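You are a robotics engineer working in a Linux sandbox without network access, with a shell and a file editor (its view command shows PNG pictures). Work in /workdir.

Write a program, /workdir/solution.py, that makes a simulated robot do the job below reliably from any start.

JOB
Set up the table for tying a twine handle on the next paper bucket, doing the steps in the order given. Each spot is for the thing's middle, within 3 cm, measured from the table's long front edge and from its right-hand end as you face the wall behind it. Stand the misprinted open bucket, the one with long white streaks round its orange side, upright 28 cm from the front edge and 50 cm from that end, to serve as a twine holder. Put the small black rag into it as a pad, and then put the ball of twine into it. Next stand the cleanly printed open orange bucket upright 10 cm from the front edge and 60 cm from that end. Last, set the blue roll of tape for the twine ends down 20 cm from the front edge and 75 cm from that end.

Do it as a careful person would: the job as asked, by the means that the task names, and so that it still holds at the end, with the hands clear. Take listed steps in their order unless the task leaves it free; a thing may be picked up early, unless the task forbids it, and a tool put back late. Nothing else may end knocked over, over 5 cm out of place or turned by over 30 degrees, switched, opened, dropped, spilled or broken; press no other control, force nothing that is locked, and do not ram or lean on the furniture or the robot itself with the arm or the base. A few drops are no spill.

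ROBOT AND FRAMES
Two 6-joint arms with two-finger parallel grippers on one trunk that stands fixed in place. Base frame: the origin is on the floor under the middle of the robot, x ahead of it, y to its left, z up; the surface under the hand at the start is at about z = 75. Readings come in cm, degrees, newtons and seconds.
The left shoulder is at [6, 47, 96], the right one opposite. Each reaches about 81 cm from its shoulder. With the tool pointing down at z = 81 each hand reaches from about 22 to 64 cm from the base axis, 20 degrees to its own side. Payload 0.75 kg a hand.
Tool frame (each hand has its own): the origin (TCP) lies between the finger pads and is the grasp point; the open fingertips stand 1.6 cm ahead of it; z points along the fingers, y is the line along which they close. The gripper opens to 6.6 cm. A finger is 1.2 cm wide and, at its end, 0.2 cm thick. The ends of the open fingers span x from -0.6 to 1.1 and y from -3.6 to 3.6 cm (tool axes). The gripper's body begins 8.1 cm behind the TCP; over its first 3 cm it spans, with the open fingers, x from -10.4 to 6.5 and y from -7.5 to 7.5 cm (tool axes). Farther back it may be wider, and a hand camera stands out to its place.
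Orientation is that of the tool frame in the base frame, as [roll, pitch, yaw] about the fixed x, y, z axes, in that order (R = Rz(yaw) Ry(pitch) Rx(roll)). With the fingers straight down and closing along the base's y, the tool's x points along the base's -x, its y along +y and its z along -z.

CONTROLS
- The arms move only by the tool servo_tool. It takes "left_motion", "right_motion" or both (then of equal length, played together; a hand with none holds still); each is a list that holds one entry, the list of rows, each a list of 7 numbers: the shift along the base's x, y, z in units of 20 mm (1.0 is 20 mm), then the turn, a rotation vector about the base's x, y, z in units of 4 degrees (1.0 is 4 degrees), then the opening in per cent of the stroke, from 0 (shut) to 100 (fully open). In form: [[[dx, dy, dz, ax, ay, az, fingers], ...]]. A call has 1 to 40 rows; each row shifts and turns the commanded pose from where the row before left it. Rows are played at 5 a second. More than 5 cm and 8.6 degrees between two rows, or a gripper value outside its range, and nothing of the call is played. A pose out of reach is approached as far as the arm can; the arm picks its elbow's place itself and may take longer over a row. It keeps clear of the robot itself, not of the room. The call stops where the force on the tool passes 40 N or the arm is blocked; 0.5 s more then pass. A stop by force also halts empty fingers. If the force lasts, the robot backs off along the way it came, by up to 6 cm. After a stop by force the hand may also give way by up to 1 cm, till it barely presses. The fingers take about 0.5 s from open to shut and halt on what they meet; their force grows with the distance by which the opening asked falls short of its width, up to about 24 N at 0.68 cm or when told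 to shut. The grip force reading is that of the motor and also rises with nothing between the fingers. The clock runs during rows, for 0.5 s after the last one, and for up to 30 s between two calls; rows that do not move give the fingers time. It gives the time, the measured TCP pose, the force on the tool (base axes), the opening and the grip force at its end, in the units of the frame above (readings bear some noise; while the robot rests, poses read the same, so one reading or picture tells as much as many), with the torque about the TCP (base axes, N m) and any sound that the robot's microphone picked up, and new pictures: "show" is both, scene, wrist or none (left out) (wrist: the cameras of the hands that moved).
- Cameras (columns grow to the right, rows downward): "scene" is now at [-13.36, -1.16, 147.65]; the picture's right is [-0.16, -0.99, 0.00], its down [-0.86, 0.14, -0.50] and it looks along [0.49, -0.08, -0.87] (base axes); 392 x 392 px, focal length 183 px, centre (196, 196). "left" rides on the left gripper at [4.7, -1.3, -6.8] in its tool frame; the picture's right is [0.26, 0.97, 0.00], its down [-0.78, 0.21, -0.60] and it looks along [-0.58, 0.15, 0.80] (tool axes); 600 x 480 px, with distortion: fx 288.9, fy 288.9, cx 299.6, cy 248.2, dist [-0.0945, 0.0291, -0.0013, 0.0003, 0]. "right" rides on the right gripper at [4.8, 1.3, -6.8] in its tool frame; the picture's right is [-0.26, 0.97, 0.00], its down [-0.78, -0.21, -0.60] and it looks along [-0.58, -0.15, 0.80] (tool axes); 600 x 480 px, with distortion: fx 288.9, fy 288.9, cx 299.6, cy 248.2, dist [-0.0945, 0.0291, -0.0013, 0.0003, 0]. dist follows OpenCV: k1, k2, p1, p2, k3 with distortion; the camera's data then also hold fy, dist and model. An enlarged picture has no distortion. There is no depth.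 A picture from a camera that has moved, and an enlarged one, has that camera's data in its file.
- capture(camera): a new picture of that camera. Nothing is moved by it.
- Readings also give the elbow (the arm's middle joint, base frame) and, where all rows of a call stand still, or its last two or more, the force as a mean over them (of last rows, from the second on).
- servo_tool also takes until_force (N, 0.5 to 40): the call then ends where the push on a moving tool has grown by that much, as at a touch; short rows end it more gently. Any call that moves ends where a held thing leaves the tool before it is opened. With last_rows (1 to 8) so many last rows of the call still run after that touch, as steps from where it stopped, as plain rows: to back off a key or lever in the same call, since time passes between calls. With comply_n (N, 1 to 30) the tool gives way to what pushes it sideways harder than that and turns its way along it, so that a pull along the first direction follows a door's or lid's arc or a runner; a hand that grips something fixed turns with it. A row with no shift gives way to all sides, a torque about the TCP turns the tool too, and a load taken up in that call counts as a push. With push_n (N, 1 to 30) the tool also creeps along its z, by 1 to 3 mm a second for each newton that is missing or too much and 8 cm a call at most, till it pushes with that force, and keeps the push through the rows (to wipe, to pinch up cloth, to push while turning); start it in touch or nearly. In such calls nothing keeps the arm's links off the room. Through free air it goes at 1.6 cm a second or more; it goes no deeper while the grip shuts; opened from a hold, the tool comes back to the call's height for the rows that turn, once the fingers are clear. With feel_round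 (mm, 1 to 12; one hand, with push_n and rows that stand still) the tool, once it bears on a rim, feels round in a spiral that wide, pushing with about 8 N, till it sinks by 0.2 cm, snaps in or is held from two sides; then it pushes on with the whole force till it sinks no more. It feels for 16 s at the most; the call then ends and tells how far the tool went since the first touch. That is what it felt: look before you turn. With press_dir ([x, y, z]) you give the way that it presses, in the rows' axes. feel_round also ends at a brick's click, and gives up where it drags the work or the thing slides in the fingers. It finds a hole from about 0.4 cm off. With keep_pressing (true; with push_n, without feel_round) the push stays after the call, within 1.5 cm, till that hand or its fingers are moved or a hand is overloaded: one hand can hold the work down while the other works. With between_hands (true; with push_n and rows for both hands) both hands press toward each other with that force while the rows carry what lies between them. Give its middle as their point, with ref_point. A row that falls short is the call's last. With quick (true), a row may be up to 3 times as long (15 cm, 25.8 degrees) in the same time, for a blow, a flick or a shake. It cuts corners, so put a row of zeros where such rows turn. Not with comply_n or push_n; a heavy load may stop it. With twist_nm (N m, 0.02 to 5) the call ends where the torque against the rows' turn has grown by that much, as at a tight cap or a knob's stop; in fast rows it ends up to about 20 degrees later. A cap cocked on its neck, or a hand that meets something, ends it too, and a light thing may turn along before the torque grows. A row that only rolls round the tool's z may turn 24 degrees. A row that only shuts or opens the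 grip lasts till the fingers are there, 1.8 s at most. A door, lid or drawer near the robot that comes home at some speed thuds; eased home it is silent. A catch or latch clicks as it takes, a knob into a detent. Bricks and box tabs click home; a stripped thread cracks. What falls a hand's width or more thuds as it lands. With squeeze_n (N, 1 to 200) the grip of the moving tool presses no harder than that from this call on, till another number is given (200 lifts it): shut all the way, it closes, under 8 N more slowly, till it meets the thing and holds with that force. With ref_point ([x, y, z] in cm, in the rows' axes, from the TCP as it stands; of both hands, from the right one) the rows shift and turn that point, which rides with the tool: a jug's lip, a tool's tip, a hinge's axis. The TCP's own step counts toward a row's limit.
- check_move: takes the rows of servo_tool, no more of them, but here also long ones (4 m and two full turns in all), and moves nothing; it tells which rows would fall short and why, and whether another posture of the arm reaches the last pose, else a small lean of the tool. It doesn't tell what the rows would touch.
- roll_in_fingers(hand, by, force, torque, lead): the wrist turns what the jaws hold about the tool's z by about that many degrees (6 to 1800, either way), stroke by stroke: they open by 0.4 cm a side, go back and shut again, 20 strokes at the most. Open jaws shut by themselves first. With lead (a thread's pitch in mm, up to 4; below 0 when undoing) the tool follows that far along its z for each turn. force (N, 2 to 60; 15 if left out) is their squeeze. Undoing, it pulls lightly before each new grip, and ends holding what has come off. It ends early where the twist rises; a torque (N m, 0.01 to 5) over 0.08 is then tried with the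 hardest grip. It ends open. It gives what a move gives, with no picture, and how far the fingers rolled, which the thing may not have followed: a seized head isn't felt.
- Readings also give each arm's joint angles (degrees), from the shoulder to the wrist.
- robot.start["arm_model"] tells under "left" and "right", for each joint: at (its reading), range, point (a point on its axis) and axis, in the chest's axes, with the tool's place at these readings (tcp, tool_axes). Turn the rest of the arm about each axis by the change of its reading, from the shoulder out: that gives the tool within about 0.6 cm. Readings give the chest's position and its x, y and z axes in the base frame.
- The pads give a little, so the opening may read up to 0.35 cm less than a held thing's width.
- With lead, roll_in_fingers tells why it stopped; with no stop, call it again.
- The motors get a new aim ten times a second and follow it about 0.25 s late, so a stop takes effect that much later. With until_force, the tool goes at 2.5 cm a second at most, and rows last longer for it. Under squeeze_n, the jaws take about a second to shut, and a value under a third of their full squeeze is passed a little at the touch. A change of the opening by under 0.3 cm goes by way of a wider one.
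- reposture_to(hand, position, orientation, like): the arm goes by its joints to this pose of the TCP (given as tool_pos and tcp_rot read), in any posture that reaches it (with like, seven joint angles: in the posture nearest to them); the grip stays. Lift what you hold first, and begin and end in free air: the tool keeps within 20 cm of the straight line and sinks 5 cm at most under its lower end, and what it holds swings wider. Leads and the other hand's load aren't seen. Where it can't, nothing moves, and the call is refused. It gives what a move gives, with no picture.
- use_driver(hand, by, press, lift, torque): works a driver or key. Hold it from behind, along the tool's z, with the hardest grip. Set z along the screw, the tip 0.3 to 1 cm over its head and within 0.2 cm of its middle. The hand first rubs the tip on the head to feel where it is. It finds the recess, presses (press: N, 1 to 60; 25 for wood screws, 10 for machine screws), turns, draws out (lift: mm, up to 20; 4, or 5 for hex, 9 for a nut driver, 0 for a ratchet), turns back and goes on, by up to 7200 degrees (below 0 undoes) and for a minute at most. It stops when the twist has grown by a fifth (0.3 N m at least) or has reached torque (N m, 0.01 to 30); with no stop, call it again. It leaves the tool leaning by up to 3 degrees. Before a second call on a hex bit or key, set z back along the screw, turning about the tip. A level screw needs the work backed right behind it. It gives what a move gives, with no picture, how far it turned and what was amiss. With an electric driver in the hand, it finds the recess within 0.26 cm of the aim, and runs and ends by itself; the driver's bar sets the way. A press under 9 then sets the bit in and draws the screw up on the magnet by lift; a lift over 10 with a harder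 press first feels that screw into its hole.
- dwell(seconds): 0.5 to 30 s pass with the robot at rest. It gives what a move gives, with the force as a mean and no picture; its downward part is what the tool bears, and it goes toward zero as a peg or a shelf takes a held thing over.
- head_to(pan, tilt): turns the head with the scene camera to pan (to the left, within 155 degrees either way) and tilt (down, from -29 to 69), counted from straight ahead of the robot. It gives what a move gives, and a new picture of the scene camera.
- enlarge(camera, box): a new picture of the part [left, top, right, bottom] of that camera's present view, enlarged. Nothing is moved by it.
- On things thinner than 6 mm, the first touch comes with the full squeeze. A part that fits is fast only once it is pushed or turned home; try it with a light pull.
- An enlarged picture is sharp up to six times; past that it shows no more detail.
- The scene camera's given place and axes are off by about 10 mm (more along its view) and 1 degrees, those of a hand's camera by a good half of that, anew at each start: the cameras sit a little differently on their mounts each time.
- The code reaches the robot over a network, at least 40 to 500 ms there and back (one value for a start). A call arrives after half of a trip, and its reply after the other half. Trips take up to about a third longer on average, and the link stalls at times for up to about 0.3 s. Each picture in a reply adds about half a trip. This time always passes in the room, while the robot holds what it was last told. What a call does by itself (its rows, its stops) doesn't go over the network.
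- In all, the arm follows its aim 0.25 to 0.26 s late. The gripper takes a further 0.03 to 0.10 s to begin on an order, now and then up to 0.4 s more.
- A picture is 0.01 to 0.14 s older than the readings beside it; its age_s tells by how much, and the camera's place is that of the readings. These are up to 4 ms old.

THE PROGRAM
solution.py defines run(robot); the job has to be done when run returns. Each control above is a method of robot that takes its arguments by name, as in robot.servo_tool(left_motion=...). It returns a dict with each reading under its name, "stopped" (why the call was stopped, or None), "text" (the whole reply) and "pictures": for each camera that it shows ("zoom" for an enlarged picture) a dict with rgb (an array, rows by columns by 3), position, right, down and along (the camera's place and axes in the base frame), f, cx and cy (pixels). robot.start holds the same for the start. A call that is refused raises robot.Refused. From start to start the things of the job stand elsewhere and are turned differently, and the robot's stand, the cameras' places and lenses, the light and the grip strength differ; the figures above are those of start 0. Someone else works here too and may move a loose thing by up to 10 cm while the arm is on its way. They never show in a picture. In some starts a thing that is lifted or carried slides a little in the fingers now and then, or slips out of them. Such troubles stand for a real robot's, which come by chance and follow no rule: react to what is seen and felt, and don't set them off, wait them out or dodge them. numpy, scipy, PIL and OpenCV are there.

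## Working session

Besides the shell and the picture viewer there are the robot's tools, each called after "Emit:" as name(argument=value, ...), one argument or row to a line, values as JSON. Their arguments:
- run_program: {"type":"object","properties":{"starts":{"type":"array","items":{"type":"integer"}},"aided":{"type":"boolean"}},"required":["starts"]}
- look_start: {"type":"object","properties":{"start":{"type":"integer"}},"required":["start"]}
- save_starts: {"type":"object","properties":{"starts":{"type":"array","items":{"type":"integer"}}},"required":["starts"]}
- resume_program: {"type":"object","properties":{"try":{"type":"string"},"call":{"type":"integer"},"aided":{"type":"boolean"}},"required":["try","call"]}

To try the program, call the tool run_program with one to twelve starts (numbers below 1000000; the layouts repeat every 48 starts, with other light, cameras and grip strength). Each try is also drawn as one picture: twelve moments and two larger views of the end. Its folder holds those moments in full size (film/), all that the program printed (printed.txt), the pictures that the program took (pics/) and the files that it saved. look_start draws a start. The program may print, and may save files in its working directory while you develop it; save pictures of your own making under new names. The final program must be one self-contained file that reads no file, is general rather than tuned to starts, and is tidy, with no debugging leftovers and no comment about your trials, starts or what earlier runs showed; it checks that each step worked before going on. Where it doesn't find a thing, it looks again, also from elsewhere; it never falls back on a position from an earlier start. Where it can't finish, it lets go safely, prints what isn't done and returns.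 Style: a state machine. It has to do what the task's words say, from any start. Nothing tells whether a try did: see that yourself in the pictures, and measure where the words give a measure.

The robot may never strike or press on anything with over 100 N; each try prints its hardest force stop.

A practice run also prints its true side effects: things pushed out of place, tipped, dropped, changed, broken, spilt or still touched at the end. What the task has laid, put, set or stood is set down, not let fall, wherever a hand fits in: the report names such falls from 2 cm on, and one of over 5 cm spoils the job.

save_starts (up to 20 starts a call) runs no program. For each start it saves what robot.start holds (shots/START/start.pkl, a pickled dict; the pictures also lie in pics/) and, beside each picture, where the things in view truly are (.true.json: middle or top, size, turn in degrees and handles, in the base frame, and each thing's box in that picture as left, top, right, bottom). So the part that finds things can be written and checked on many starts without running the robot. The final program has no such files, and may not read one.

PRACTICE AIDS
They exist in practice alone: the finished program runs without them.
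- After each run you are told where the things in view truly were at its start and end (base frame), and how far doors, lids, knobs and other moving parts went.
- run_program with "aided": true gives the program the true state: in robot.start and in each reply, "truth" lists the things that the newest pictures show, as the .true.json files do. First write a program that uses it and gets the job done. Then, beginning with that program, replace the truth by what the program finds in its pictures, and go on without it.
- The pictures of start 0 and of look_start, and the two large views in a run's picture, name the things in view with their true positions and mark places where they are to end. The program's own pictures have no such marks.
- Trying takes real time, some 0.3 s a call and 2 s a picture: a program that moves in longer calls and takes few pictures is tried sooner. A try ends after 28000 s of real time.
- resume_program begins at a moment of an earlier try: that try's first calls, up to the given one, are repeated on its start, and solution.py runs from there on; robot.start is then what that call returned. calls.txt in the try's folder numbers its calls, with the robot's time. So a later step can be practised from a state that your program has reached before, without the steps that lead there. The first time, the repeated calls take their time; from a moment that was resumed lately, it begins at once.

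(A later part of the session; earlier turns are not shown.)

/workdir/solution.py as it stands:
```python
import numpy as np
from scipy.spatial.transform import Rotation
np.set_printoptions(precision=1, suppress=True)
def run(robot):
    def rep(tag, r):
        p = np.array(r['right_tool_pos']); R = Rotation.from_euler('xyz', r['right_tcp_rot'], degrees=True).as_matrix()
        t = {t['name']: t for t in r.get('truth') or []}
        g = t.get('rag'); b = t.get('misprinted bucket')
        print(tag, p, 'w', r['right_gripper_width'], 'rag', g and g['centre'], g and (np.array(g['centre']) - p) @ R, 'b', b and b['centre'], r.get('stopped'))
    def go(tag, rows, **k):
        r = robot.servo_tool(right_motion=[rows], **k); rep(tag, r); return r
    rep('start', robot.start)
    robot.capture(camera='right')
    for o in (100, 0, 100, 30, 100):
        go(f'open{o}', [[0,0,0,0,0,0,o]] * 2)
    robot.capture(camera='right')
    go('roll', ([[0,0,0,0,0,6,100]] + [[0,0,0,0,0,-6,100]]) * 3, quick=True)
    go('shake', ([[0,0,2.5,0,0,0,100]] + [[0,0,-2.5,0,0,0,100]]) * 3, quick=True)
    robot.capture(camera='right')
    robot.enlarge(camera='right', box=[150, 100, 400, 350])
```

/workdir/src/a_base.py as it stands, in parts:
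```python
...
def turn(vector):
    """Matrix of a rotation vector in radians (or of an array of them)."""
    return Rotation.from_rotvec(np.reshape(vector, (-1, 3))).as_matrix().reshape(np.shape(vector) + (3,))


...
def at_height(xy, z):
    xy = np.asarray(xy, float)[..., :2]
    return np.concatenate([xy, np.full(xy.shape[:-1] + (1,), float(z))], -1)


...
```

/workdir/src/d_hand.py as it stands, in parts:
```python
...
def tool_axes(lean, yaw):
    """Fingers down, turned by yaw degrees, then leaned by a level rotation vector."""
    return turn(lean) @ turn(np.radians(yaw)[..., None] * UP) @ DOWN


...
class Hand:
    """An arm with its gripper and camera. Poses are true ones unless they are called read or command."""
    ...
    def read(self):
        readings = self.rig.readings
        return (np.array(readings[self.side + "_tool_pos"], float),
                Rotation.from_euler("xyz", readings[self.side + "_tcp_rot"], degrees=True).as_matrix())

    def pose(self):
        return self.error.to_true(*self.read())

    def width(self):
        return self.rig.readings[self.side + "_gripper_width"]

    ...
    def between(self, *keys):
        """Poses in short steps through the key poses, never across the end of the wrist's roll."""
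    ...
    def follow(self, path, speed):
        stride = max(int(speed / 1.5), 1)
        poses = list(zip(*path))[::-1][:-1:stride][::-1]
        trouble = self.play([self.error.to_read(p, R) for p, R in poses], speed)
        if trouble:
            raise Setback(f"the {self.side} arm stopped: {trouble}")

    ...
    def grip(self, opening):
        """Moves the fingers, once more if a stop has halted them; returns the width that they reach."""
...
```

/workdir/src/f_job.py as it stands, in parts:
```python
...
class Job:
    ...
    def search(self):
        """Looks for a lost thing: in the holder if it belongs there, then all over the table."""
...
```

View /workdir/dev/m1.png

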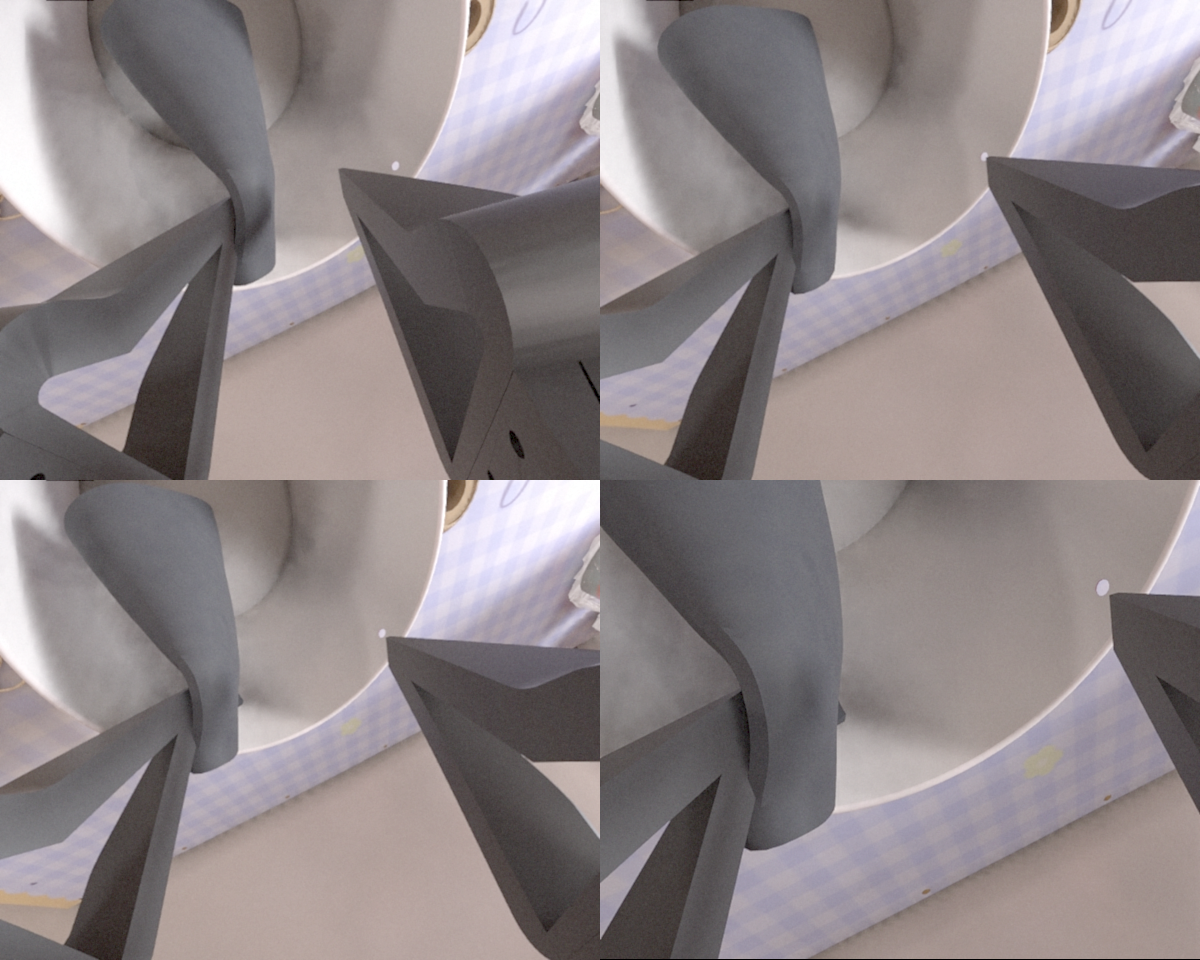

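```bash
cd /workdir && cat > dev/xr2.py <<'E'
import numpy as np
from scipy.spatial.transform import Rotation
np.set_printoptions(precision=1, suppress=True)
SQ = __SQ__; N = __N__
def run(robot):
    rng = np.random.default_rng(1); out = open('dev.txt', 'w')
    def st(r):
        t = {t['name']: t for t in r.get('truth') or []}
        return np.array(r['right_tool_pos']), np.array(t['rag']['centre']) if 'rag' in t else np.full(3, np.nan)
    def go(d, o, n, rest=1, **k):
        return robot.servo_tool(right_motion=[[[*(np.array(d) / 2 / n), 0, 0, 0, o]] * n + [[0, 0, 0, 0, 0, 0, o]] * rest], **k)
    p0, g0 = st(robot.start); ws = []
    for i in range(N):
        r = go((0, 0, 0), 0, 1, 3, squeeze_n=SQ); w, f = r['right_gripper_width'], r['right_grasp_force']
        r = go((0, 0, 12), 0, 6); pa, ga = st(r); w2 = r['right_gripper_width']
        r = go((0, 0, -12), 0, 6)
        r = go((0, 0, 0), 100, 1, 2)
        r = go((0, 0, 12), 100, 6); p, g = st(r)
        print(i, 'w', w, w2, 'f', f, 'lifted', ga[2], 'after', g, r['stopped'], file=out, flush=True); ws.append(w)
        if g[2] > 79: print('HOOKED at', i); break
        shift = np.r_[(g - g0)[:2] + rng.normal(0, .5, 2), 0]; g0 = g0 + shift
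        r = go(shift, 100, 2, 0); r = go((0, 0, -12), 100, 8)
    print('cycles', i + 1, 'widths', np.round(ws, 1))
E
sed 's/__SQ__/200/;s/__N__/40/' dev/xr2.py > solution.py
```

```text
(no output)
```

Emit:
resume_program(
  try="026_start71",
  call=39,
  aided=true,
)

```text
start 71: the program ran to its end; ended at 618 s after 280 calls; force stops 0; side effects: rag is still touched; picture: runs/028_start71/film.png
truly, at the start (base frame, cm): misprinted bucket middle [33.6, 3.0, 82.2], turned 7.0 degrees; work table middle [56.4, 71.4, 37.5], turned -90.0 degrees; rag middle [60.3, -23.0, 76.3], its own corners [[58.6, -18.7, 76.4], [61.0, -28.3, 76.4], [60.5, -27.7, 75.3], [58.1, -18.0, 75.3]], 33% lying open; ball of twine middle [49.8, 18.3, 78.6], turned -157.0 degrees; blank bucket middle [29.1, 23.4, 82.2], turned 89.0 degrees; masking tape middle [45.9, 31.1, 76.2], turned 103.0 degrees; twine length middle [34.3, -20.1, 77.3]; twine length middle [35.1, -11.6, 75.1]; twine length middle [33.2, -19.3, 76.7]; twine length middle [38.3, -16.6, 76.8]; twine length middle [33.3, -19.5, 76.6]; twine length middle [33.4, -19.6, 76.5]; twine length middle [33.3, -19.6, 76.4]; twine length middle [38.3, -14.2, 75.8]; twine length middle [37.6, -18.6, 76.8]; twine length middle [37.4, -18.9, 76.7]
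truly, at the end (base frame, cm): misprinted bucket middle [48.1, 1.9, 82.2], turned 7.0 degrees; work table middle [56.4, 71.4, 37.5], turned -90.0 degrees; rag middle [52.7, -37.2, 76.3], its own corners [[54.5, -33.0, 75.8], [51.8, -40.2, 75.9], [54.3, -42.8, 75.3], [58.8, -33.7, 75.3]], 45% lying open; ball of twine middle [49.8, 18.3, 78.6], turned -157.0 degrees; blank bucket middle [29.1, 23.4, 82.2], turned 89.0 degrees; masking tape middle [45.9, 31.1, 76.2], turned 103.0 degrees; twine length middle [48.2, -40.6, 75.8]; twine length middle [48.2, -40.2, 76.0]; twine length middle [47.3, -38.6, 75.6]; twine length middle [47.2, -37.2, 76.8]; twine length middle [47.0, -36.9, 76.6]; twine length middle [47.1, -36.7, 76.5]; twine length middle [47.2, -36.5, 76.4]; twine length middle [47.1, -36.7, 76.2]; twine length middle [46.3, -37.2, 76.2]; twine length middle [45.1, -40.3, 75.4]
cycles 40 widths [1.1 1.2 1.2 1.2 1.2 1.2 1.2 1.1 1.1 1.1 1.1 1.  1.  1.  1.  1.  0.9 1.
 0.9 0.9 0.9 0.9 0.8 0.8 0.8 0.8 0.8 0.8 0.8 0.7 0.8 0.8 0.8 0.7 0.7 0.7
 0.6 0.8 0.8 0.6]
```

```bash
cd /workdir && cat runs/028*/dev.txt
```

```text
0 w 1.06 1.03 f 30.3 lifted 84.8 after [ 59.7 -22.1  76.3] None
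1 w 1.24 1.24 f 31.6 lifted 85.3 after [ 59.4 -22.1  76.3] None
2 w 1.15 1.1 f 33.0 lifted 84.9 after [ 59.4 -22.2  76.4] None
3 w 1.2 1.17 f 31.9 lifted 85.2 after [ 59.6 -22.1  76.4] None
4 w 1.22 1.22 f 32.3 lifted 85.0 after [ 59.3 -22.2  76.4] None
5 w 1.17 1.15 f 32.7 lifted 85.1 after [ 59.4 -22.3  76.4] None
6 w 1.15 1.13 f 31.4 lifted 85.2 after [ 59.5 -22.3  76.4] None
7 w 1.1 1.1 f 32.6 lifted 85.1 after [ 59.3 -22.5  76.4] None
8 w 1.1 1.1 f 33.0 lifted 85.1 after [ 59.3 -22.5  76.4] None
9 w 1.08 1.06 f 33.1 lifted 85.2 after [ 59.6 -22.6  76.4] None
10 w 1.06 1.06 f 30.2 lifted 85.1 after [ 59.7 -22.7  76.4] None
11 w 0.99 0.97 f 32.8 lifted 85.0 after [ 60.1 -22.5  76.4] None
12 w 1.03 1.01 f 31.6 lifted 84.9 after [ 61.  -22.2  76.4] None
13 w 1.01 0.99 f 32.3 lifted 84.3 after [ 60.1 -22.4  76.4] None
14 w 1.03 1.03 f 30.6 lifted 84.7 after [ 60.2 -22.4  76.4] None
15 w 1.01 0.99 f 31.8 lifted 84.9 after [ 60.7 -22.3  76.4] None
16 w 0.9 0.9 f 33.0 lifted 84.2 after [ 61.5 -22.4  76.1] None
17 w 0.99 0.97 f 32.7 lifted 84.3 after [ 60.4 -22.7  76. ] None
18 w 0.94 0.92 f 33.0 lifted 84.2 after [ 59.9 -22.8  75.9] None
19 w 0.92 0.9 f 32.8 lifted 83.6 after [ 59.1 -23.2  76. ] None
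20 w 0.94 0.92 f 33.4 lifted 84.0 after [ 58.5 -23.5  76. ] None
21 w 0.87 0.87 f 32.7 lifted 84.0 after [ 57.7 -23.6  76. ] None
22 w 0.83 0.81 f 30.7 lifted 84.0 after [ 57.3 -24.2  75.9] None
23 w 0.83 0.81 f 33.2 lifted 84.2 after [ 57.3 -24.8  75.9] None
24 w 0.76 0.76 f 32.9 lifted 83.9 after [ 56.9 -25.3  76. ] None
25 w 0.83 0.83 f 14.4 lifted 83.8 after [ 56.8 -25.8  76. ] None
26 w 0.76 0.76 f 23.5 lifted 83.8 after [ 56.7 -26.1  76.1] None
27 w 0.85 0.83 f 11.4 lifted 83.4 after [ 56.5 -26.9  76.3] None
28 w 0.78 0.78 f 14.3 lifted 84.2 after [ 56.7 -27.4  76.3] None
29 w 0.71 0.71 f 29.0 lifted 84.4 after [ 56.  -28.3  76.4] None
30 w 0.78 0.78 f 13.6 lifted 84.6 after [ 55.2 -29.2  76.4] None
31 w 0.81 0.81 f 9.7 lifted 84.7 after [ 54.8 -29.8  76.5] None
32 w 0.83 0.83 f 9.4 lifted 84.2 after [ 53.9 -30.8  76.7] None
33 w 0.71 0.71 f 19.1 lifted 85.0 after [ 53.9 -31.5  76.6] None
34 w 0.67 0.67 f 32.8 lifted 84.2 after [ 53.7 -32.5  76.6] None
35 w 0.71 0.71 f 19.2 lifted 84.5 after [ 52.9 -33.3  76.8] None
36 w 0.57 0.55 f 32.5 lifted 83.7 after [ 53.4 -34.4  76.5] None
37 w 0.85 0.85 f 10.2 lifted 84.1 after [ 52.9 -35.2  76.5] None
38 w 0.83 0.83 f 14.6 lifted 84.6 after [ 52.7 -36.1  76.5] None
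39 w 0.62 0.62 f 32.5 lifted 84.3 after [ 52.7 -37.2  76.4] None
```

```bash
cd /workdir && cat > dev/xr3.py <<'E'


np.set_printoptions(precision=1, suppress=True)
def run(robot):
    robot.start['pictures'] = {'right': robot.capture(camera='right')['pictures']['right']}
    rig = Rig(robot); h = Hand(rig, 'right'); h.opening = 55
    def rep(tag):
        p, R = h.read(); t = {t['name']: t for t in rig.readings.get('truth') or []}; g = t.get('rag')
        print(tag, p, 'cmdz', round(h.command[0][2], 1), 'w', h.width(), 'rag', g and g['centre'], g and (np.array(g['centre']) - p) @ R)
        return g['centre'][2]
    def to(p, R, speed=1.5):
        h.follow(h.between(h.pose(), (np.array(p, float), R)), speed)
    p, R = h.pose()
    to(at_height(p, 106), R)
    R0 = tool_axes(np.zeros(3), np.array(50.0)); y = R0[:, 1]; c = np.array([33, 3, 0.])
    to(c + 104 * UP, R0, 3); print('shut', h.grip(0)); h.grip(30)
    for tilt in (0, 25, 40):
        R = turn(np.radians(tilt) * np.cross(y, -UP)) @ R0
        to(c + 88 * UP + 5 * y, R); to(c + 78 * UP - 2 * y, R, 1); rep('laid'); robot.capture(camera='right')
        to(c + 73.5 * UP - 2 * y, R, 1); rep('pressed')
        h.grip(100); rep('opened'); robot.capture(camera='right')
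        to(c + 92 * UP - 2 * y, R)
        if rep('lifted') < 79: break
        h.grip(30)
    print('shut', h.grip(0))
E
cat src/*.py dev/xr3.py > solution.py
```

```text
(no output)
```

Emit:
resume_program(
  try="026_start71",
  call=55,
  aided=true,
)

```text
start 71: the program crashed; ended at 96 s after 2 calls; force stops 0; side effects: rag is still touched; picture: runs/029_start71/film.png
truly, at the start (base frame, cm): misprinted bucket middle [33.6, 3.0, 82.2], turned 7.0 degrees; work table middle [56.4, 71.4, 37.5], turned -90.0 degrees; rag middle [60.3, -23.0, 76.3], its own corners [[58.6, -18.7, 76.4], [61.0, -28.3, 76.4], [60.5, -27.7, 75.3], [58.1, -18.0, 75.3]], 33% lying open; ball of twine middle [49.8, 18.3, 78.6], turned -157.0 degrees; blank bucket middle [29.1, 23.4, 82.2], turned 89.0 degrees; masking tape middle [45.9, 31.1, 76.2], turned 103.0 degrees; twine length middle [34.3, -20.1, 77.3]; twine length middle [35.1, -11.6, 75.1]; twine length middle [33.2, -19.3, 76.7]; twine length middle [38.3, -16.6, 76.8]; twine length middle [33.3, -19.5, 76.6]; twine length middle [33.4, -19.6, 76.5]; twine length middle [33.3, -19.6, 76.4]; twine length middle [38.3, -14.2, 75.8]; twine length middle [37.6, -18.6, 76.8]; twine length middle [37.4, -18.9, 76.7]
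truly, at the end (base frame, cm): misprinted bucket middle [48.2, 2.0, 82.2], turned 7.0 degrees; work table middle [56.4, 71.4, 37.5], turned -90.0 degrees; rag middle [49.5, 0.6, 97.5], its own corners [[48.8, 1.5, 91.1], [54.8, -2.7, 97.6], [55.3, -1.0, 96.1], [47.7, 2.1, 90.9]], 24% lying open; ball of twine middle [49.8, 18.3, 78.6], turned -157.0 degrees; blank bucket middle [29.1, 23.4, 82.2], turned 89.0 degrees; masking tape middle [45.9, 31.1, 76.2], turned 103.0 degrees; finished bucket middle [37.0, 57.9, 96.1], turned 60.0 degrees; finished bucket middle [37.0, 57.9, 95.2], turned 50.0 degrees; finished bucket middle [37.0, 57.9, 94.3], turned 70.0 degrees; finished bucket middle [37.0, 57.9, 93.5], turned 40.0 degrees; finished bucket middle [37.0, 57.9, 92.6], turned 80.0 degrees; finished bucket middle [37.0, 57.9, 91.7], turned 60.0 degrees; twine length middle [42.0, -12.2, 76.1]; twine length middle [42.4, -12.4, 76.0]; finished bucket middle [37.0, 57.9, 90.8], turned 30.0 degrees; finished bucket middle [37.0, 57.9, 90.0], turned 70.0 degrees
Traceback (most recent call last):
  File "solution.py", line 1622, in run
    to(at_height(p, 106), R)
    ~~^^^^^^^^^^^^^^^^^^^^^^
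  File "solution.py", line 1620, in to
    h.follow(h.between(h.pose(), (np.array(p, float), R)), speed)
    ~~~~~~~~^^^^^^^^^^^^^^^^^^^^^^^^^^^^^^^^^^^^^^^^^^^^^^^^^^^^^
  File "solution.py", line 802, in follow
    raise Setback(f"the {self.side} arm stopped: {trouble}")
<run_path>.Setback: the right arm stopped: out of reach
```

```bash
cd /workdir && sed -i 's/h.follow(h.between(h.pose(), (np.array(p, float), R)), speed)/h.follow(h.eased(*h.between(h.pose(), (np.array(p, float), R))), speed)/; s/at_height(p, 106)/at_height(p, 104)/' dev/xr3.py && cat src/*.py dev/xr3.py > solution.py
```

```text
(no output)
```

Emit:
resume_program(
  try="026_start71",
  call=55,
  aided=true,
)

```text
start 71: the program crashed; ended at 114 s after 9 calls; force stops 1, the hardest at 40 N; side effects: bucket next is still touched; rag is still touched; picture: runs/030_start71/film.png
truly, at the start (base frame, cm): misprinted bucket middle [33.6, 3.0, 82.2], turned 7.0 degrees; work table middle [56.4, 71.4, 37.5], turned -90.0 degrees; rag middle [60.3, -23.0, 76.3], its own corners [[58.6, -18.7, 76.4], [61.0, -28.3, 76.4], [60.5, -27.7, 75.3], [58.1, -18.0, 75.3]], 33% lying open; ball of twine middle [49.8, 18.3, 78.6], turned -157.0 degrees; blank bucket middle [29.1, 23.4, 82.2], turned 89.0 degrees; masking tape middle [45.9, 31.1, 76.2], turned 103.0 degrees; twine length middle [34.3, -20.1, 77.3]; twine length middle [35.1, -11.6, 75.1]; twine length middle [33.2, -19.3, 76.7]; twine length middle [38.3, -16.6, 76.8]; twine length middle [33.3, -19.5, 76.6]; twine length middle [33.4, -19.6, 76.5]; twine length middle [33.3, -19.6, 76.4]; twine length middle [38.3, -14.2, 75.8]; twine length middle [37.6, -18.6, 76.8]; twine length middle [37.4, -18.9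, 76.7]
truly, at the end (base frame, cm): misprinted bucket middle [48.8, 2.3, 82.2], turned 6.0 degrees; work table middle [56.4, 71.4, 37.5], turned -90.0 degrees; rag middle [34.3, 3.4, 77.2], its own corners [[31.0, 2.5, 75.7], [40.2, 6.5, 76.0], [36.6, 10.0, 75.7], [30.2, 2.4, 75.7]], 45% lying open; ball of twine middle [49.8, 18.3, 78.6], turned -157.0 degrees; blank bucket middle [29.1, 23.4, 82.2], turned 89.0 degrees; masking tape middle [45.9, 31.1, 76.2], turned 103.0 degrees; twine length middle [35.1, -11.6, 75.1]; twine length middle [42.0, -12.2, 76.1]; twine length middle [42.4, -12.4, 76.0]; twine length middle [43.7, -15.2, 75.8]; twine length middle [43.7, -15.5, 75.9]; twine length middle [33.2, -19.3, 76.7]; twine length middle [33.3, -19.5, 76.6]; twine length middle [33.4, -19.6, 76.5]; twine length middle [33.3, -19.6, 76.4]; twine length middle [34.3, -20.1, 77.3]
shut 0.35
laid [34.4  2.  82.3] cmdz 78.0 w 1.96 rag [34.0, 3.2, 77.2] [-0.4  0.8  5.2]
Traceback (most recent call last):
  File "solution.py", line 1628, in run
    to(c + 73.5 * UP - 2 * y, R, 1); rep('pressed')
    ~~^^^^^^^^^^^^^^^^^^^^^^^^^^^^^
  File "solution.py", line 1620, in to
    h.follow(h.eased(*h.between(h.pose(), (np.array(p, float), R))), speed)
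    ~~~~~~~~^^^^^^^^^^^^^^^^^^^^^^^^^^^^^^^^^^^^^^^^^^^^^^^^^^^^^^^^^^^^^^^
  File "solution.py", line 802, in follow
    raise Setback(f"the {self.side} arm stopped: {trouble}")
<run_path>.Setback: the right arm stopped: stopped in row 14 (right hand): the force on the tool passed its limit at 40 N (the readings are from after the stop); the commanded pose is now the measured one
```

```bash
cd /workdir && sed -i 's/R0 = tool_axes(np.zeros(3), np.array(50.0)); y = R0\[:, 1\]; c = np.array(\[33, 3, 0.\])/R0 = tool_axes(np.radians(12) * heading(np.array(24.0 - 90)), np.array(24.0)); y = R0[:, 1]; c = np.array([56, -26, 0.])/; s/to(c + 104 \* UP, R0, 3)/to(c + 100 * UP, R0, 3)/' dev/xr3.py && cat src/*.py dev/xr3.py > solution.py
```

```text
(no output)
```

Emit:
resume_program(
  try="026_start71",
  call=55,
  aided=true,
)

```text
start 71: the program ran to its end; ended at 157 s after 29 calls; force stops 0; side effects: none; picture: runs/031_start71/film.png
truly, at the start (base frame, cm): misprinted bucket middle [33.6, 3.0, 82.2], turned 7.0 degrees; work table middle [56.4, 71.4, 37.5], turned -90.0 degrees; rag middle [60.3, -23.0, 76.3], its own corners [[58.6, -18.7, 76.4], [61.0, -28.3, 76.4], [60.5, -27.7, 75.3], [58.1, -18.0, 75.3]], 33% lying open; ball of twine middle [49.8, 18.3, 78.6], turned -157.0 degrees; blank bucket middle [29.1, 23.4, 82.2], turned 89.0 degrees; masking tape middle [45.9, 31.1, 76.2], turned 103.0 degrees; twine length middle [34.3, -20.1, 77.3]; twine length middle [35.1, -11.6, 75.1]; twine length middle [33.2, -19.3, 76.7]; twine length middle [38.3, -16.6, 76.8]; twine length middle [33.3, -19.5, 76.6]; twine length middle [33.4, -19.6, 76.5]; twine length middle [33.3, -19.6, 76.4]; twine length middle [38.3, -14.2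, 75.8]; twine length middle [37.6, -18.6, 76.8]; twine length middle [37.4, -18.9, 76.7]
truly, at the end (base frame, cm): misprinted bucket middle [48.2, 2.0, 82.2], turned 7.0 degrees; work table middle [56.4, 71.4, 37.5], turned -90.0 degrees; rag middle [59.2, -26.4, 75.8], its own corners [[55.4, -25.5, 75.5], [65.4, -25.9, 75.3], [61.7, -18.4, 75.5], [54.7, -25.5, 75.7]], 59% lying open; ball of twine middle [49.8, 18.3, 78.6], turned -157.0 degrees; blank bucket middle [29.1, 23.4, 82.2], turned 89.0 degrees; masking tape middle [45.9, 31.1, 76.2], turned 103.0 degrees; twine length middle [48.8, -36.0, 76.5]; twine length middle [48.6, -18.8, 76.5]; twine length middle [44.0, -31.5, 76.9]; twine length middle [46.9, -16.4, 76.3]; twine length middle [39.7, -37.0, 77.1]; twine length middle [37.6, -35.1, 77.1]; twine length middle [39.0, -37.6, 76.5]; twine length middle [35.8, -29.1, 76.9]; twine length middle [36.0, -22.5, 77.4]; twine length middle [35.6, -28.6, 76.9]
shut 0.37
laid [ 56.5 -27.4  81.7] cmdz 78.0 w 1.96 rag [57.5, -25.5, 76.9] [-0.5  1.1  5.2]
pressed [ 56.8 -27.6  77.8] cmdz 73.5 w 1.93 rag [57.8, -25.5, 76.0] [-1.3  1.4  2.3]
opened [ 56.9 -27.4  77.8] cmdz 73.5 w 6.53 rag [58.7, -27.0, 76.0] [-1.3 -0.5  2.2]
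lifted [ 56.7 -27.8  93. ] cmdz 92.0 w 6.55 rag [58.5, -29.8, 86.0] [ 0.6 -3.   6.8]
laid [ 56.8 -27.4  82. ] cmdz 78.0 w 1.98 rag [58.0, -27.0, 77.2] [-0.1  1.7  4.7]
pressed [ 56.8 -27.8  77.8] cmdz 73.5 w 1.93 rag [58.2, -27.2, 76.0] [-1.1  0.7  1.9]
opened [ 57.5 -28.   78.4] cmdz 73.5 w 6.42 rag [58.8, -26.9, 76.4] [-1.2  1.2  2.1]
lifted [ 56.7 -27.7  93.2] cmdz 92.0 w 6.6 rag [58.9, -30.4, 87.7] [ 0.4 -1.1  6.4]
laid [ 56.8 -27.5  82. ] cmdz 78.0 w 1.98 rag [58.2, -27.2, 77.4] [-0.5  2.4  4.1]
pressed [ 56.7 -27.8  77.7] cmdz 73.5 w 1.93 rag [58.5, -27.5, 76.1] [-1.4  0.6  1.9]
opened [ 57.5 -28.1  78.8] cmdz 73.5 w 6.42 rag [58.7, -26.4, 76.2] [-1.3  2.4  1.8]
lifted [ 56.7 -27.8  93.3] cmdz 92.0 w 6.6 rag [59.2, -26.4, 75.8] [-0.3 10.6 14.2]
shut 0.0
```

```bash
cd /workdir && d=runs/026_start72; n=$(grep -n "STATE reach clean" $d/dev.txt | head -1 | cut -d: -f1); sed -n "$n,+62p" $d/dev.txt | grep -v "find \(ball\|tape\|mis\)" | cut -c1-190
```

```text
113 STATE reach clean bucket {'at': 113, 'centre': [33.0, 22.9, 82.2], 'tilt': 0}
113    plan clean bucket left 80 [29.9 12. ] 0.5s
114   l p[ 35.34  32.06 101.72] ln5 yw-15 lag[ 0.25 -0.27  1.35] F[0.9, -1.4, 5.8] w4.59 t199.5   
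115   look l innov[-0.09  0.03  0.09] [-0.06 -0.22  0.09]
115    find clean bucket: True [32.7 23.2]  err[-0.3  0.3] at115 z82.2 tilt0
116   l p[35.42 31.58 94.64] ln5 yw-15 lag[ 0.41 -0.19  1.24] F[1.5, -1.0, 5.5] w4.59 t201.8   
117   look l innov[-0.06  0.01 -0.02] [ 0.01 -0.09  0.05]
117    find clean bucket: True [32.8 23.1]  err[-0.2  0.2] at117 z82.2 tilt0
117 STATE take clean bucket {'at': 117, 'centre': [33.0, 22.9, 82.2], 'tilt': 0}
118   l p[35.56 31.27 92.22] ln5 yw-15 lag[ 0.38 -0.11  1.31] F[1.6, 0.2, 5.5] w4.59 t203.9   
119   l p[35.35 31.02 89.77] ln5 yw-15 lag[ 0.29 -0.22  1.24] F[2.9, -0.3, 6.0] w4.59 t205.8   
120   l p[35.28 30.94 88.24] ln5 yw-15 lag[ 0.31 -0.22  1.22] F[1.4, -1.5, 6.2] w4.59 t207.2   
120 SETBACK the hand did not get down to the clean bucket
120 STATE recover clean bucket {'at': 120, 'centre': [33.0, 22.9, 82.2], 'tilt': 0}
120    before release {'at': 120, 'centre': [33.0, 22.9, 82.2], 'tilt': 0}
121   l p[35.26 30.95 88.22] ln5 yw-15 lag[ 0.29 -0.21  1.2 ] F[0.9, -0.6, 5.3] w4.59 t208.3   
122   l p[ 35.55  31.26 100.35] ln4 yw-15 lag[ 0.28 -0.22 -0.05] F[0.4, -0.9, -8.4] w4.59 t211.2   
122 STATE check clean bucket {'at': 122, 'centre': [33.0, 22.9, 82.2], 'tilt': 0}
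123   look l innov[ 0.02 -0.02 -0.02] [ 0.04 -0.05 -0.02]
123    find clean bucket: True [32.7 23.2]  err[-0.3  0.3] at123 z82.2 tilt0
123 STATE choose clean bucket {'at': 123, 'centre': [33.0, 22.9, 82.2], 'tilt': 0}
124   l p[ 26.75  35.65 112.67] ln1 yw-0 lag[ 0.76 -0.33  0.66] F[0.5, 0.0, -8.0] w4.59 t213.7   
125    find clean bucket: True [32.6 23.1]  err[-0.4  0.2] at125 z82.2 tilt0
125 STATE reach clean bucket {'at': 125, 'centre': [33.0, 22.9, 82.2], 'tilt': 0}
125    plan clean bucket left 52 [29.9 12. ] 0.4s
126   l p[ 39.3   29.8  101.26] ln5 yw-45 lag[-0.09 -0.07  0.91] F[-11.2, 4.0, -4.2] w4.59 t217.0   
127   look l innov[-0.1  -0.02  0.04] [ 0.   -0.19  0.08]
127    find clean bucket: True [32.7 23. ]  err[-0.3  0.1] at127 z82.2 tilt0
128   l p[39.34 29.22 94.72] ln5 yw-45 lag[ 0.35 -0.05  1.32] F[1.6, -0.4, 6.2] w4.59 t219.3   
129   look l innov[-0.    0.03  0.05] [-0.05 -0.02  0.08]
129    find clean bucket: True [32.6 23.1]  err[-0.4  0.2] at129 z82.2 tilt0
129 STATE take clean bucket {'at': 129, 'centre': [33.0, 22.9, 82.2], 'tilt': 0}
130   l p[39.35 29.05 92.12] ln5 yw-45 lag[ 0.42 -0.08  1.22] F[1.8, -0.1, 4.9] w4.59 t221.4   
131   l p[39.11 28.96 89.81] ln5 yw-45 lag[ 0.42 -0.1   1.3 ] F[2.4, -0.7, 5.4] w4.59 t223.2   
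132   l p[38.92 28.92 88.27] ln5 yw-45 lag[ 0.4  -0.08  1.24] F[2.1, 0.2, 5.2] w4.59 t224.6   
132 SETBACK the hand did not get down to the clean bucket
132 STATE recover clean bucket {'at': 132, 'centre': [33.0, 22.9, 82.2], 'tilt': 0}
132    before release {'at': 132, 'centre': [33.0, 22.9, 82.2], 'tilt': 0}
133   l p[38.9  28.93 88.25] ln5 yw-45 lag[ 0.38 -0.07  1.22] F[1.8, 0.2, 5.3] w4.59 t225.8   
134   l p[ 39.46  28.99 100.16] ln5 yw-45 lag[ 0.3  -0.38 -0.23] F[0.6, -0.6, -8.2] w4.59 t228.6   
134 STATE check clean bucket {'at': 134, 'centre': [33.0, 22.9, 82.2], 'tilt': 0}
135   look l innov[0.02 0.02 0.02] [-0.   -0.   -0.02]
135    find clean bucket: True [32.7 23. ]  err[-0.3  0.1] at135 z82.2 tilt0
135 STATE choose clean bucket {'at': 135, 'centre': [33.0, 22.9, 82.2], 'tilt': 0}
136   l p[ 26.52  35.72 112.52] ln1 yw-0 lag[ 0.53 -0.25  0.51] F[1.8, 0.7, -7.1] w4.59 t231.2   
137    find clean bucket: True [32.6 23.1]  err[-0.4  0.2] at137 z82.2 tilt0
137 STATE reach clean bucket {'at': 137, 'centre': [33.0, 22.9, 82.2], 'tilt': 0}
137    plan clean bucket left 24 [29.9 12. ] 0.5s
138   l p[ 42.05  25.4  101.14] ln6 yw-75 lag[ 0.19 -0.17  0.8 ] F[-13.7, 7.0, -2.5] w4.59 t235.4   
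139   look l innov[-0.01 -0.02  0.04] [-0.04 -0.1   0.07]
139    find clean bucket: True [32.7 23. ]  err[-0.3  0.1] at139 z82.2 tilt0
140   l p[41.75 25.23 94.62] ln5 yw-75 lag[ 0.46 -0.07  1.24] F[2.2, -0.3, 6.0] w4.59 t237.8   
141   look l innov[0.02 0.01 0.01] [ 0.01 -0.07  0.07]
141    find clean bucket: True [32.8 22.9]  err[-0.2  0. ] at141 z82.2 tilt0
141 STATE take clean bucket {'at': 141, 'centre': [33.0, 22.9, 82.2], 'tilt': 0}
142   l p[41.76 25.   92.03] ln5 yw-75 lag[ 0.42 -0.15  1.15] F[2.1, -0.5, 5.0] w4.59 t239.8   
143   l p[41.5  25.04 89.6 ] ln5 yw-75 lag[ 0.43 -0.06  1.1 ] F[1.9, -1.2, 5.6] w4.59 t241.6   
144   l p[41.32 24.94 88.08] ln5 yw-75 lag[ 0.45 -0.13  1.08] F[2.5, -0.5, 5.9] w4.59 t243.0   
145   l p[40.71 25.14 87.2 ] ln6 yw-75 lag[ 0.34 -0.04  0.88] F[5.3, -1.4, 3.6] w4.59 t244.0   
```

```bash
cd /workdir && for d in runs/026_start72 runs/026_start65; do n=$(grep -n "held thing left" $d/dev.txt | head -1 | cut -d: -f1); sed -n "$((n-6)),+20p" $d/dev.txt | cut -c1-170; echo; done
```

```text
67   l p[49.1 18.4 85.5] ln8 yw-60 lag[0.   0.22 0.32] F[2.8, -0.7, 4.9] w6.59 t116.5   
68   l p[49.08 18.04 83.78] ln8 yw-60 lag[-0.08  0.23  0.29] F[3.2, -2.1, 4.5] w6.59 t117.9   
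69   l p[49.16 17.85 82.41] ln8 yw-60 lag[-0.05  0.31  0.36] F[2.0, 0.1, 4.9] w6.59 t119.1   
70   l p[49.12 17.63 81.86] ln8 yw-60 lag[-0.17  0.5   0.46] F[-13.0, 9.1, 6.3] w6.59 t120.1   
71   l p[49.18 17.51 81.78] ln8 yw-60 lag[-0.11  0.38  0.38] F[-10.5, 6.1, 4.7] w5.25 t121.5 HELD[-0.2   0.4   3.21] z78.6 tl0  
72   l p[48.48 17.99 82.95] ln7 yw-60 lag[-0.7   0.48 -2.27] F[2.3, -1.4, -8.9] w5.22 t123.5 HELD[-0.3   0.3   3.18] z79.8 tl3  
73    TEXT ['stopped in row 3 (left hand): the held thing left the tool; the commanded pose is now the measured one']
73   l p[49.42 17.38 85.23] ln7 yw-59 lag[0. 0. 0.] F[-7.0, 4.0, -1.3] w0.0 t125.6 HELD[-0.03  0.2   6.67] z78.6 tl0  stopped in row 3 (left hand): the held thing left th
73 SETBACK the left arm stopped: stopped in row 3 (left hand): the held thing left the tool; the commanded pose is now the measured one
73 STATE recover ball of twine {'at': 73, 'centre': [49.5, 16.6, 78.6], 'tilt': 0}
73    before release {'at': 73, 'centre': [49.5, 16.6, 78.6], 'tilt': 0}
74   l p[49.43 17.36 85.1 ] ln7 yw-59 lag[ 0.01 -0.02 -0.13] F[8.7, -4.0, 0.6] w6.59 t127.2   
75   l p[49.3  17.47 85.92] ln7 yw-60 lag[-0.12  0.08 -1.1 ] F[-3.3, 2.2, -5.5] w6.59 t128.5   
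76   l p[49.44 17.37 86.77] ln7 yw-59 lag[-0.1   0.08 -1.23] F[-3.0, 1.7, -7.4] w6.59 t129.5   
77   l p[49.49 17.4  86.81] ln7 yw-59 lag[-0.05  0.12 -1.19] F[3.8, -1.5, -5.6] w4.0 t130.9   
78   l p[49.63 17.68 91.64] ln7 yw-59 lag[ 0.03 -0.12 -1.74] F[-0.1, 0.0, -8.0] w4.0 t132.7   
79   l p[49.47 17.8  93.35] ln7 yw-59 lag[-0.09 -0.09 -1.79] F[-0.2, -2.0, -8.5] w4.0 t133.9   
79 STATE check ball of twine {'at': 79, 'centre': [49.5, 16.6, 78.6], 'tilt': 0}
80   look l innov[0.02 0.03 0.05] [-0.07 -0.02 -0.04]
80    find ball of twine: True [49.13 16.83]  err[-0.37  0.23] at80 z78.6 tilt0
80 STATE choose ball of twine {'at': 80, 'centre': [49.5, 16.6, 78.6], 'tilt': 0}

154   l p[49.47 30.9  77.66] ln2 yw-135 lag[-0.29  0.36  0.12] F[4.2, -0.9, 4.0] w4.64 t288.6   
155   l p[49.53 30.59 77.24] ln2 yw-135 lag[-0.54  0.43  0.06] F[-12.7, 6.2, 3.5] w4.64 t289.7   
156   l p[49.82 30.46 77.18] ln2 yw-135 lag[-0.5   0.37 -0.06] F[-13.7, 5.3, 3.1] w4.64 t290.9   
157   l p[49.84 30.42 77.22] ln2 yw-135 lag[-0.48  0.33 -0.02] F[-10.3, 3.3, 4.7] w1.61 t292.5   
158   l p[48.72 30.89 78.83] ln4 yw-135 lag[-1.11  0.47 -1.91] F[-1.6, 0.1, -10.3] w1.6 t294.6   
158 STATE carry tape {'at': 150, 'centre': [53.1, 27.2, 76.2], 'tilt': 0}
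159    TEXT ['stopped in row 9 (left hand): the held thing left the tool; the commanded pose is now the measured one']
159   l p[40.16 32.74 79.17] ln2 yw-138 lag[0. 0. 0.] F[-10.6, 2.4, 0.9] w0.0 t297.4   stopped in row 9 (left hand): the held thing left the tool; the commanded pose is n
159 SETBACK the left arm stopped: stopped in row 9 (left hand): the held thing left the tool; the commanded pose is now the measured one
159 STATE recover tape {'at': 150, 'centre': [53.1, 27.2, 76.2], 'tilt': 0}
159    before release {'at': 150, 'centre': [53.1, 27.2, 76.2], 'tilt': 0}
160   l p[40.18 32.74 79.18] ln2 yw-138 lag[0.02 0.   0.01] F[-0.3, -1.1, 0.4] w4.58 t299.4   
161   l p[40.09 32.87 87.38] ln3 yw-138 lag[-0.16  0.03 -1.13] F[-0.4, -0.2, -9.8] w4.58 t301.8   
161 STATE check tape {'at': 150, 'centre': [53.1, 27.2, 76.2], 'tilt': 0}
162   look l innov[ 0.04  0.05 -0.04] [-0.32  0.05  0.23]
162    find tape: True [48.67 28.68]  err[-4.43  1.48] at150 z76.2 tilt0
162 STATE choose tape {'at': 150, 'centre': [53.1, 27.2, 76.2], 'tilt': 0}
163    MOVED masking tape [53.1, 27.2, 76.2] 150 [48.6, 28.6, 76.2]
163   l p[40.42 32.88 96.74] ln4 yw-137 lag[ 0.29 -0.03 -1.27] F[0.4, 0.0, -8.8] w4.58 t304.3   
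164   l p[ 26.91  35.85 111.61] ln2 yw0 lag[ 0.91 -0.15 -0.4 ] F[2.8, 0.4, -8.1] w4.58 t308.9   
165    find misprinted bucket: True [48.  -3.3]  err[0.1 0.1] at165 z82.2 tilt0
```

```bash
cd /workdir && cat > dev/sag.py <<'E'
import re,glob,sys,numpy as np
for d in sorted(glob.glob('runs/01[89]*')+glob.glob('runs/02[0-6]*')+[x for a in sys.argv[1:] for x in glob.glob(f'runs/{a}*')]):
    try: L=open(d+'/dev.txt').read().split('\n')
    except: continue
    out=[]
    for i,l in enumerate(L):
        m=re.search(r'STATE (take|put) (\w+)',l)
        if m:
            v=[]
            for k in L[i+1:i+14]:
                if 'STATE' in k or 'before' in k: break
                g=re.search(r'^\d+ +([lr]) p.*lag\[(.*?)\]',k)
                if g: v.append(float(g[2].split()[2])); s=g[1]
            if len(v)>1: out.append(f'{m[1][0]}{m[2][0]}{s}{v[1]:.1f}')
    print(d[5:],' '.join(out))
E
python3 dev/sag.py
```

```text
018_start1 tmr0.9 pmr0.6 trr0.2 prr0.5 tbl-0.1 pbl-0.1 tcl0.8 pcl0.6 ttl0.6
018_start12 tml0.3 trr-0.1 prr0.2 tbl-0.3 pbl-0.9 tcl0.5 pcl0.6 ttl-0.2
018_start2 tml0.4 trr0.4 prr0.4 tbl-0.5 pbl-0.1 tcl0.3 pcl0.7 ttl0.2
018_start4 tmr0.7 trr0.1 prr-0.2 tbl-0.1 pbl0.1 tbr0.4 tbr0.7 pbr-0.8 tcl0.6 pcl0.7 ttl0.5
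018_start5 tml0.4 tml0.4 trr0.3 prr0.6 tbl0.0 pbl-0.7 tcl0.2 ttl-0.0
018_start6 tmr0.8 pmr0.7 trr0.0 prr0.7 tbl-0.1 pbl0.4 tbr0.7 pbr0.6 tcl0.7 pcl0.7 ttl0.2
019_start1 
019_start3 
020_start10 tmr0.6 pmr0.5 trr-0.0 prr0.2 tbl0.1 pbl0.2 tbr0.5 pbr0.1
020_start11 tmr1.0 pmr0.7 trr0.3 prr0.4 tbl0.3 pbl0.3 tbr0.5 pbr0.4 tcl0.6 pcl0.6 ttl0.4 ptl0.4
020_start13 tmr0.8 pmr0.6 trr0.0 prr0.4 tbl0.6 pbl0.2 tbr0.5 pbr0.2 tcl0.8 pcl0.9 ttl0.5
020_start7 tmr0.7 pmr0.5 trr0.0 prr-0.3 tbl0.1 pbl0.1 tbr0.3 pbr-0.0 tcl0.8 pcl0.7 ttl0.6 ptl0.5
020_start8 tmr0.6 pmr0.4 trr-0.2 prr0.1 tbl-0.3 pbl0.1 tbr0.4 pbr-0.1 tcl0.7 ttl0.3
020_start9 tmr0.9 pmr0.7 trr0.3 prr0.5 tbl-0.3 pbl-0.5 tcl0.7 pcl0.8 ttl0.5
021_start10 tmr0.7 pmr0.8 trr0.1 prr0.3 tbl0.4 tbl-0.1 pbl-0.7 tcl0.6 pcl0.8 ttl0.3
021_start14 tmr0.8 pmr0.4 trr0.1 prr0.4 tbl0.2 pbl0.1 tbr0.4 pbr-0.0 tcl0.6 pcl0.5 ttl-0.1
021_start15 tmr0.9 pmr0.8 trr0.1 prr0.5 tbl0.2 pbl0.2 tbr0.5 pbr-0.0 tcl0.5 pcl0.6 ttl0.5 ptl0.4
021_start16 tmr0.8 pmr0.7 trr-0.0 prr0.4 tbl-0.1 pbl0.3 tbr0.0 pbr0.2 tcl0.6 pcl0.5 ttl0.4
021_start21 tml0.5 pml0.9 trr0.3 prr0.4 tbl0.2 pbl-0.0 tcl0.8 pcl1.1 ttl0.7
021_start25 tml0.6 trr0.0 prr0.0 tbl0.0 pbl-0.4 tcl0.7 pcl0.8 ttl0.1
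022_start25 tml0.4
023_start17 tmr0.8 pmr0.8 trr0.1 prr0.4 tbl0.2 pbl-0.1 tbr0.4 pbr0.2 tmr0.6 tmr0.6 tmr0.6 tmr0.5 tmr0.2 tmr0.4 tmr0.2 pmr1.1
023_start23 tml0.5 trr0.3 prr0.3 tbl0.3 pbl0.0 tml0.3 tmr0.2 tml-0.2 tml0.3 tmr0.5 tmr0.1 tml0.3 tml0.4 tmr0.6
024_start18 tmr0.8 pmr0.7 trr0.1 prr0.4 tbl-0.1 pbl-0.1 tbr0.1 pbr0.1 tmr0.5
024_start24 tml0.4 trr0.2 prr0.4 tbl0.1 pbl-0.4 tmr0.4
025_start19 tmr0.8 pmr0.6 trr0.1 prr0.6
025_start27 tmr0.6 trr0.0 prr0.3
026_start65 tmr0.9 pmr0.9 trr0.1 prr0.7 tbl-0.3 pbl0.4 tbr0.6 pbr0.3 tcl0.6 pcl0.8 ttl0.4 ttl0.2
026_start66 tmr0.8 pmr0.7 trr0.3 prr0.2 tbl-0.1 pbl-0.1 tbr0.6 pbr0.1 tcl0.4 pcl0.6 ttl0.2
026_start67 tmr0.8 pmr0.5 trr0.0 prr0.5 tbl-0.1 pbl0.2 tbr0.6 pbr0.1 tcl0.7 pcl0.7 ttl0.6 ptl0.4
026_start68 tmr0.8 trr-0.1 prr0.0 tbl0.2 pbl0.2 tbr0.4 pbr0.1 tcl0.8 pcl0.7 ttl0.4
026_start70 tmr0.8 pmr0.7 trr0.2 prr0.0 tbl-0.1 pbl0.5 tbr0.4 pbr-0.1 tcl0.7 pcl0.7 ttl0.5
026_start71 tml0.6 pml0.8 trr0.2 prr0.1
026_start72 tml0.5 trr0.2 prr0.2 tbl0.3 tbl0.7 pbl0.6 tcl1.2 tcl1.3 tcl1.1 pcl1.3 ttl0.9 ptl1.1
026_start73 tml0.6 trr0.2 prr0.4 tbl-0.1 pbl-0.6 tcl0.6 pcl0.7 ttl0.3
```

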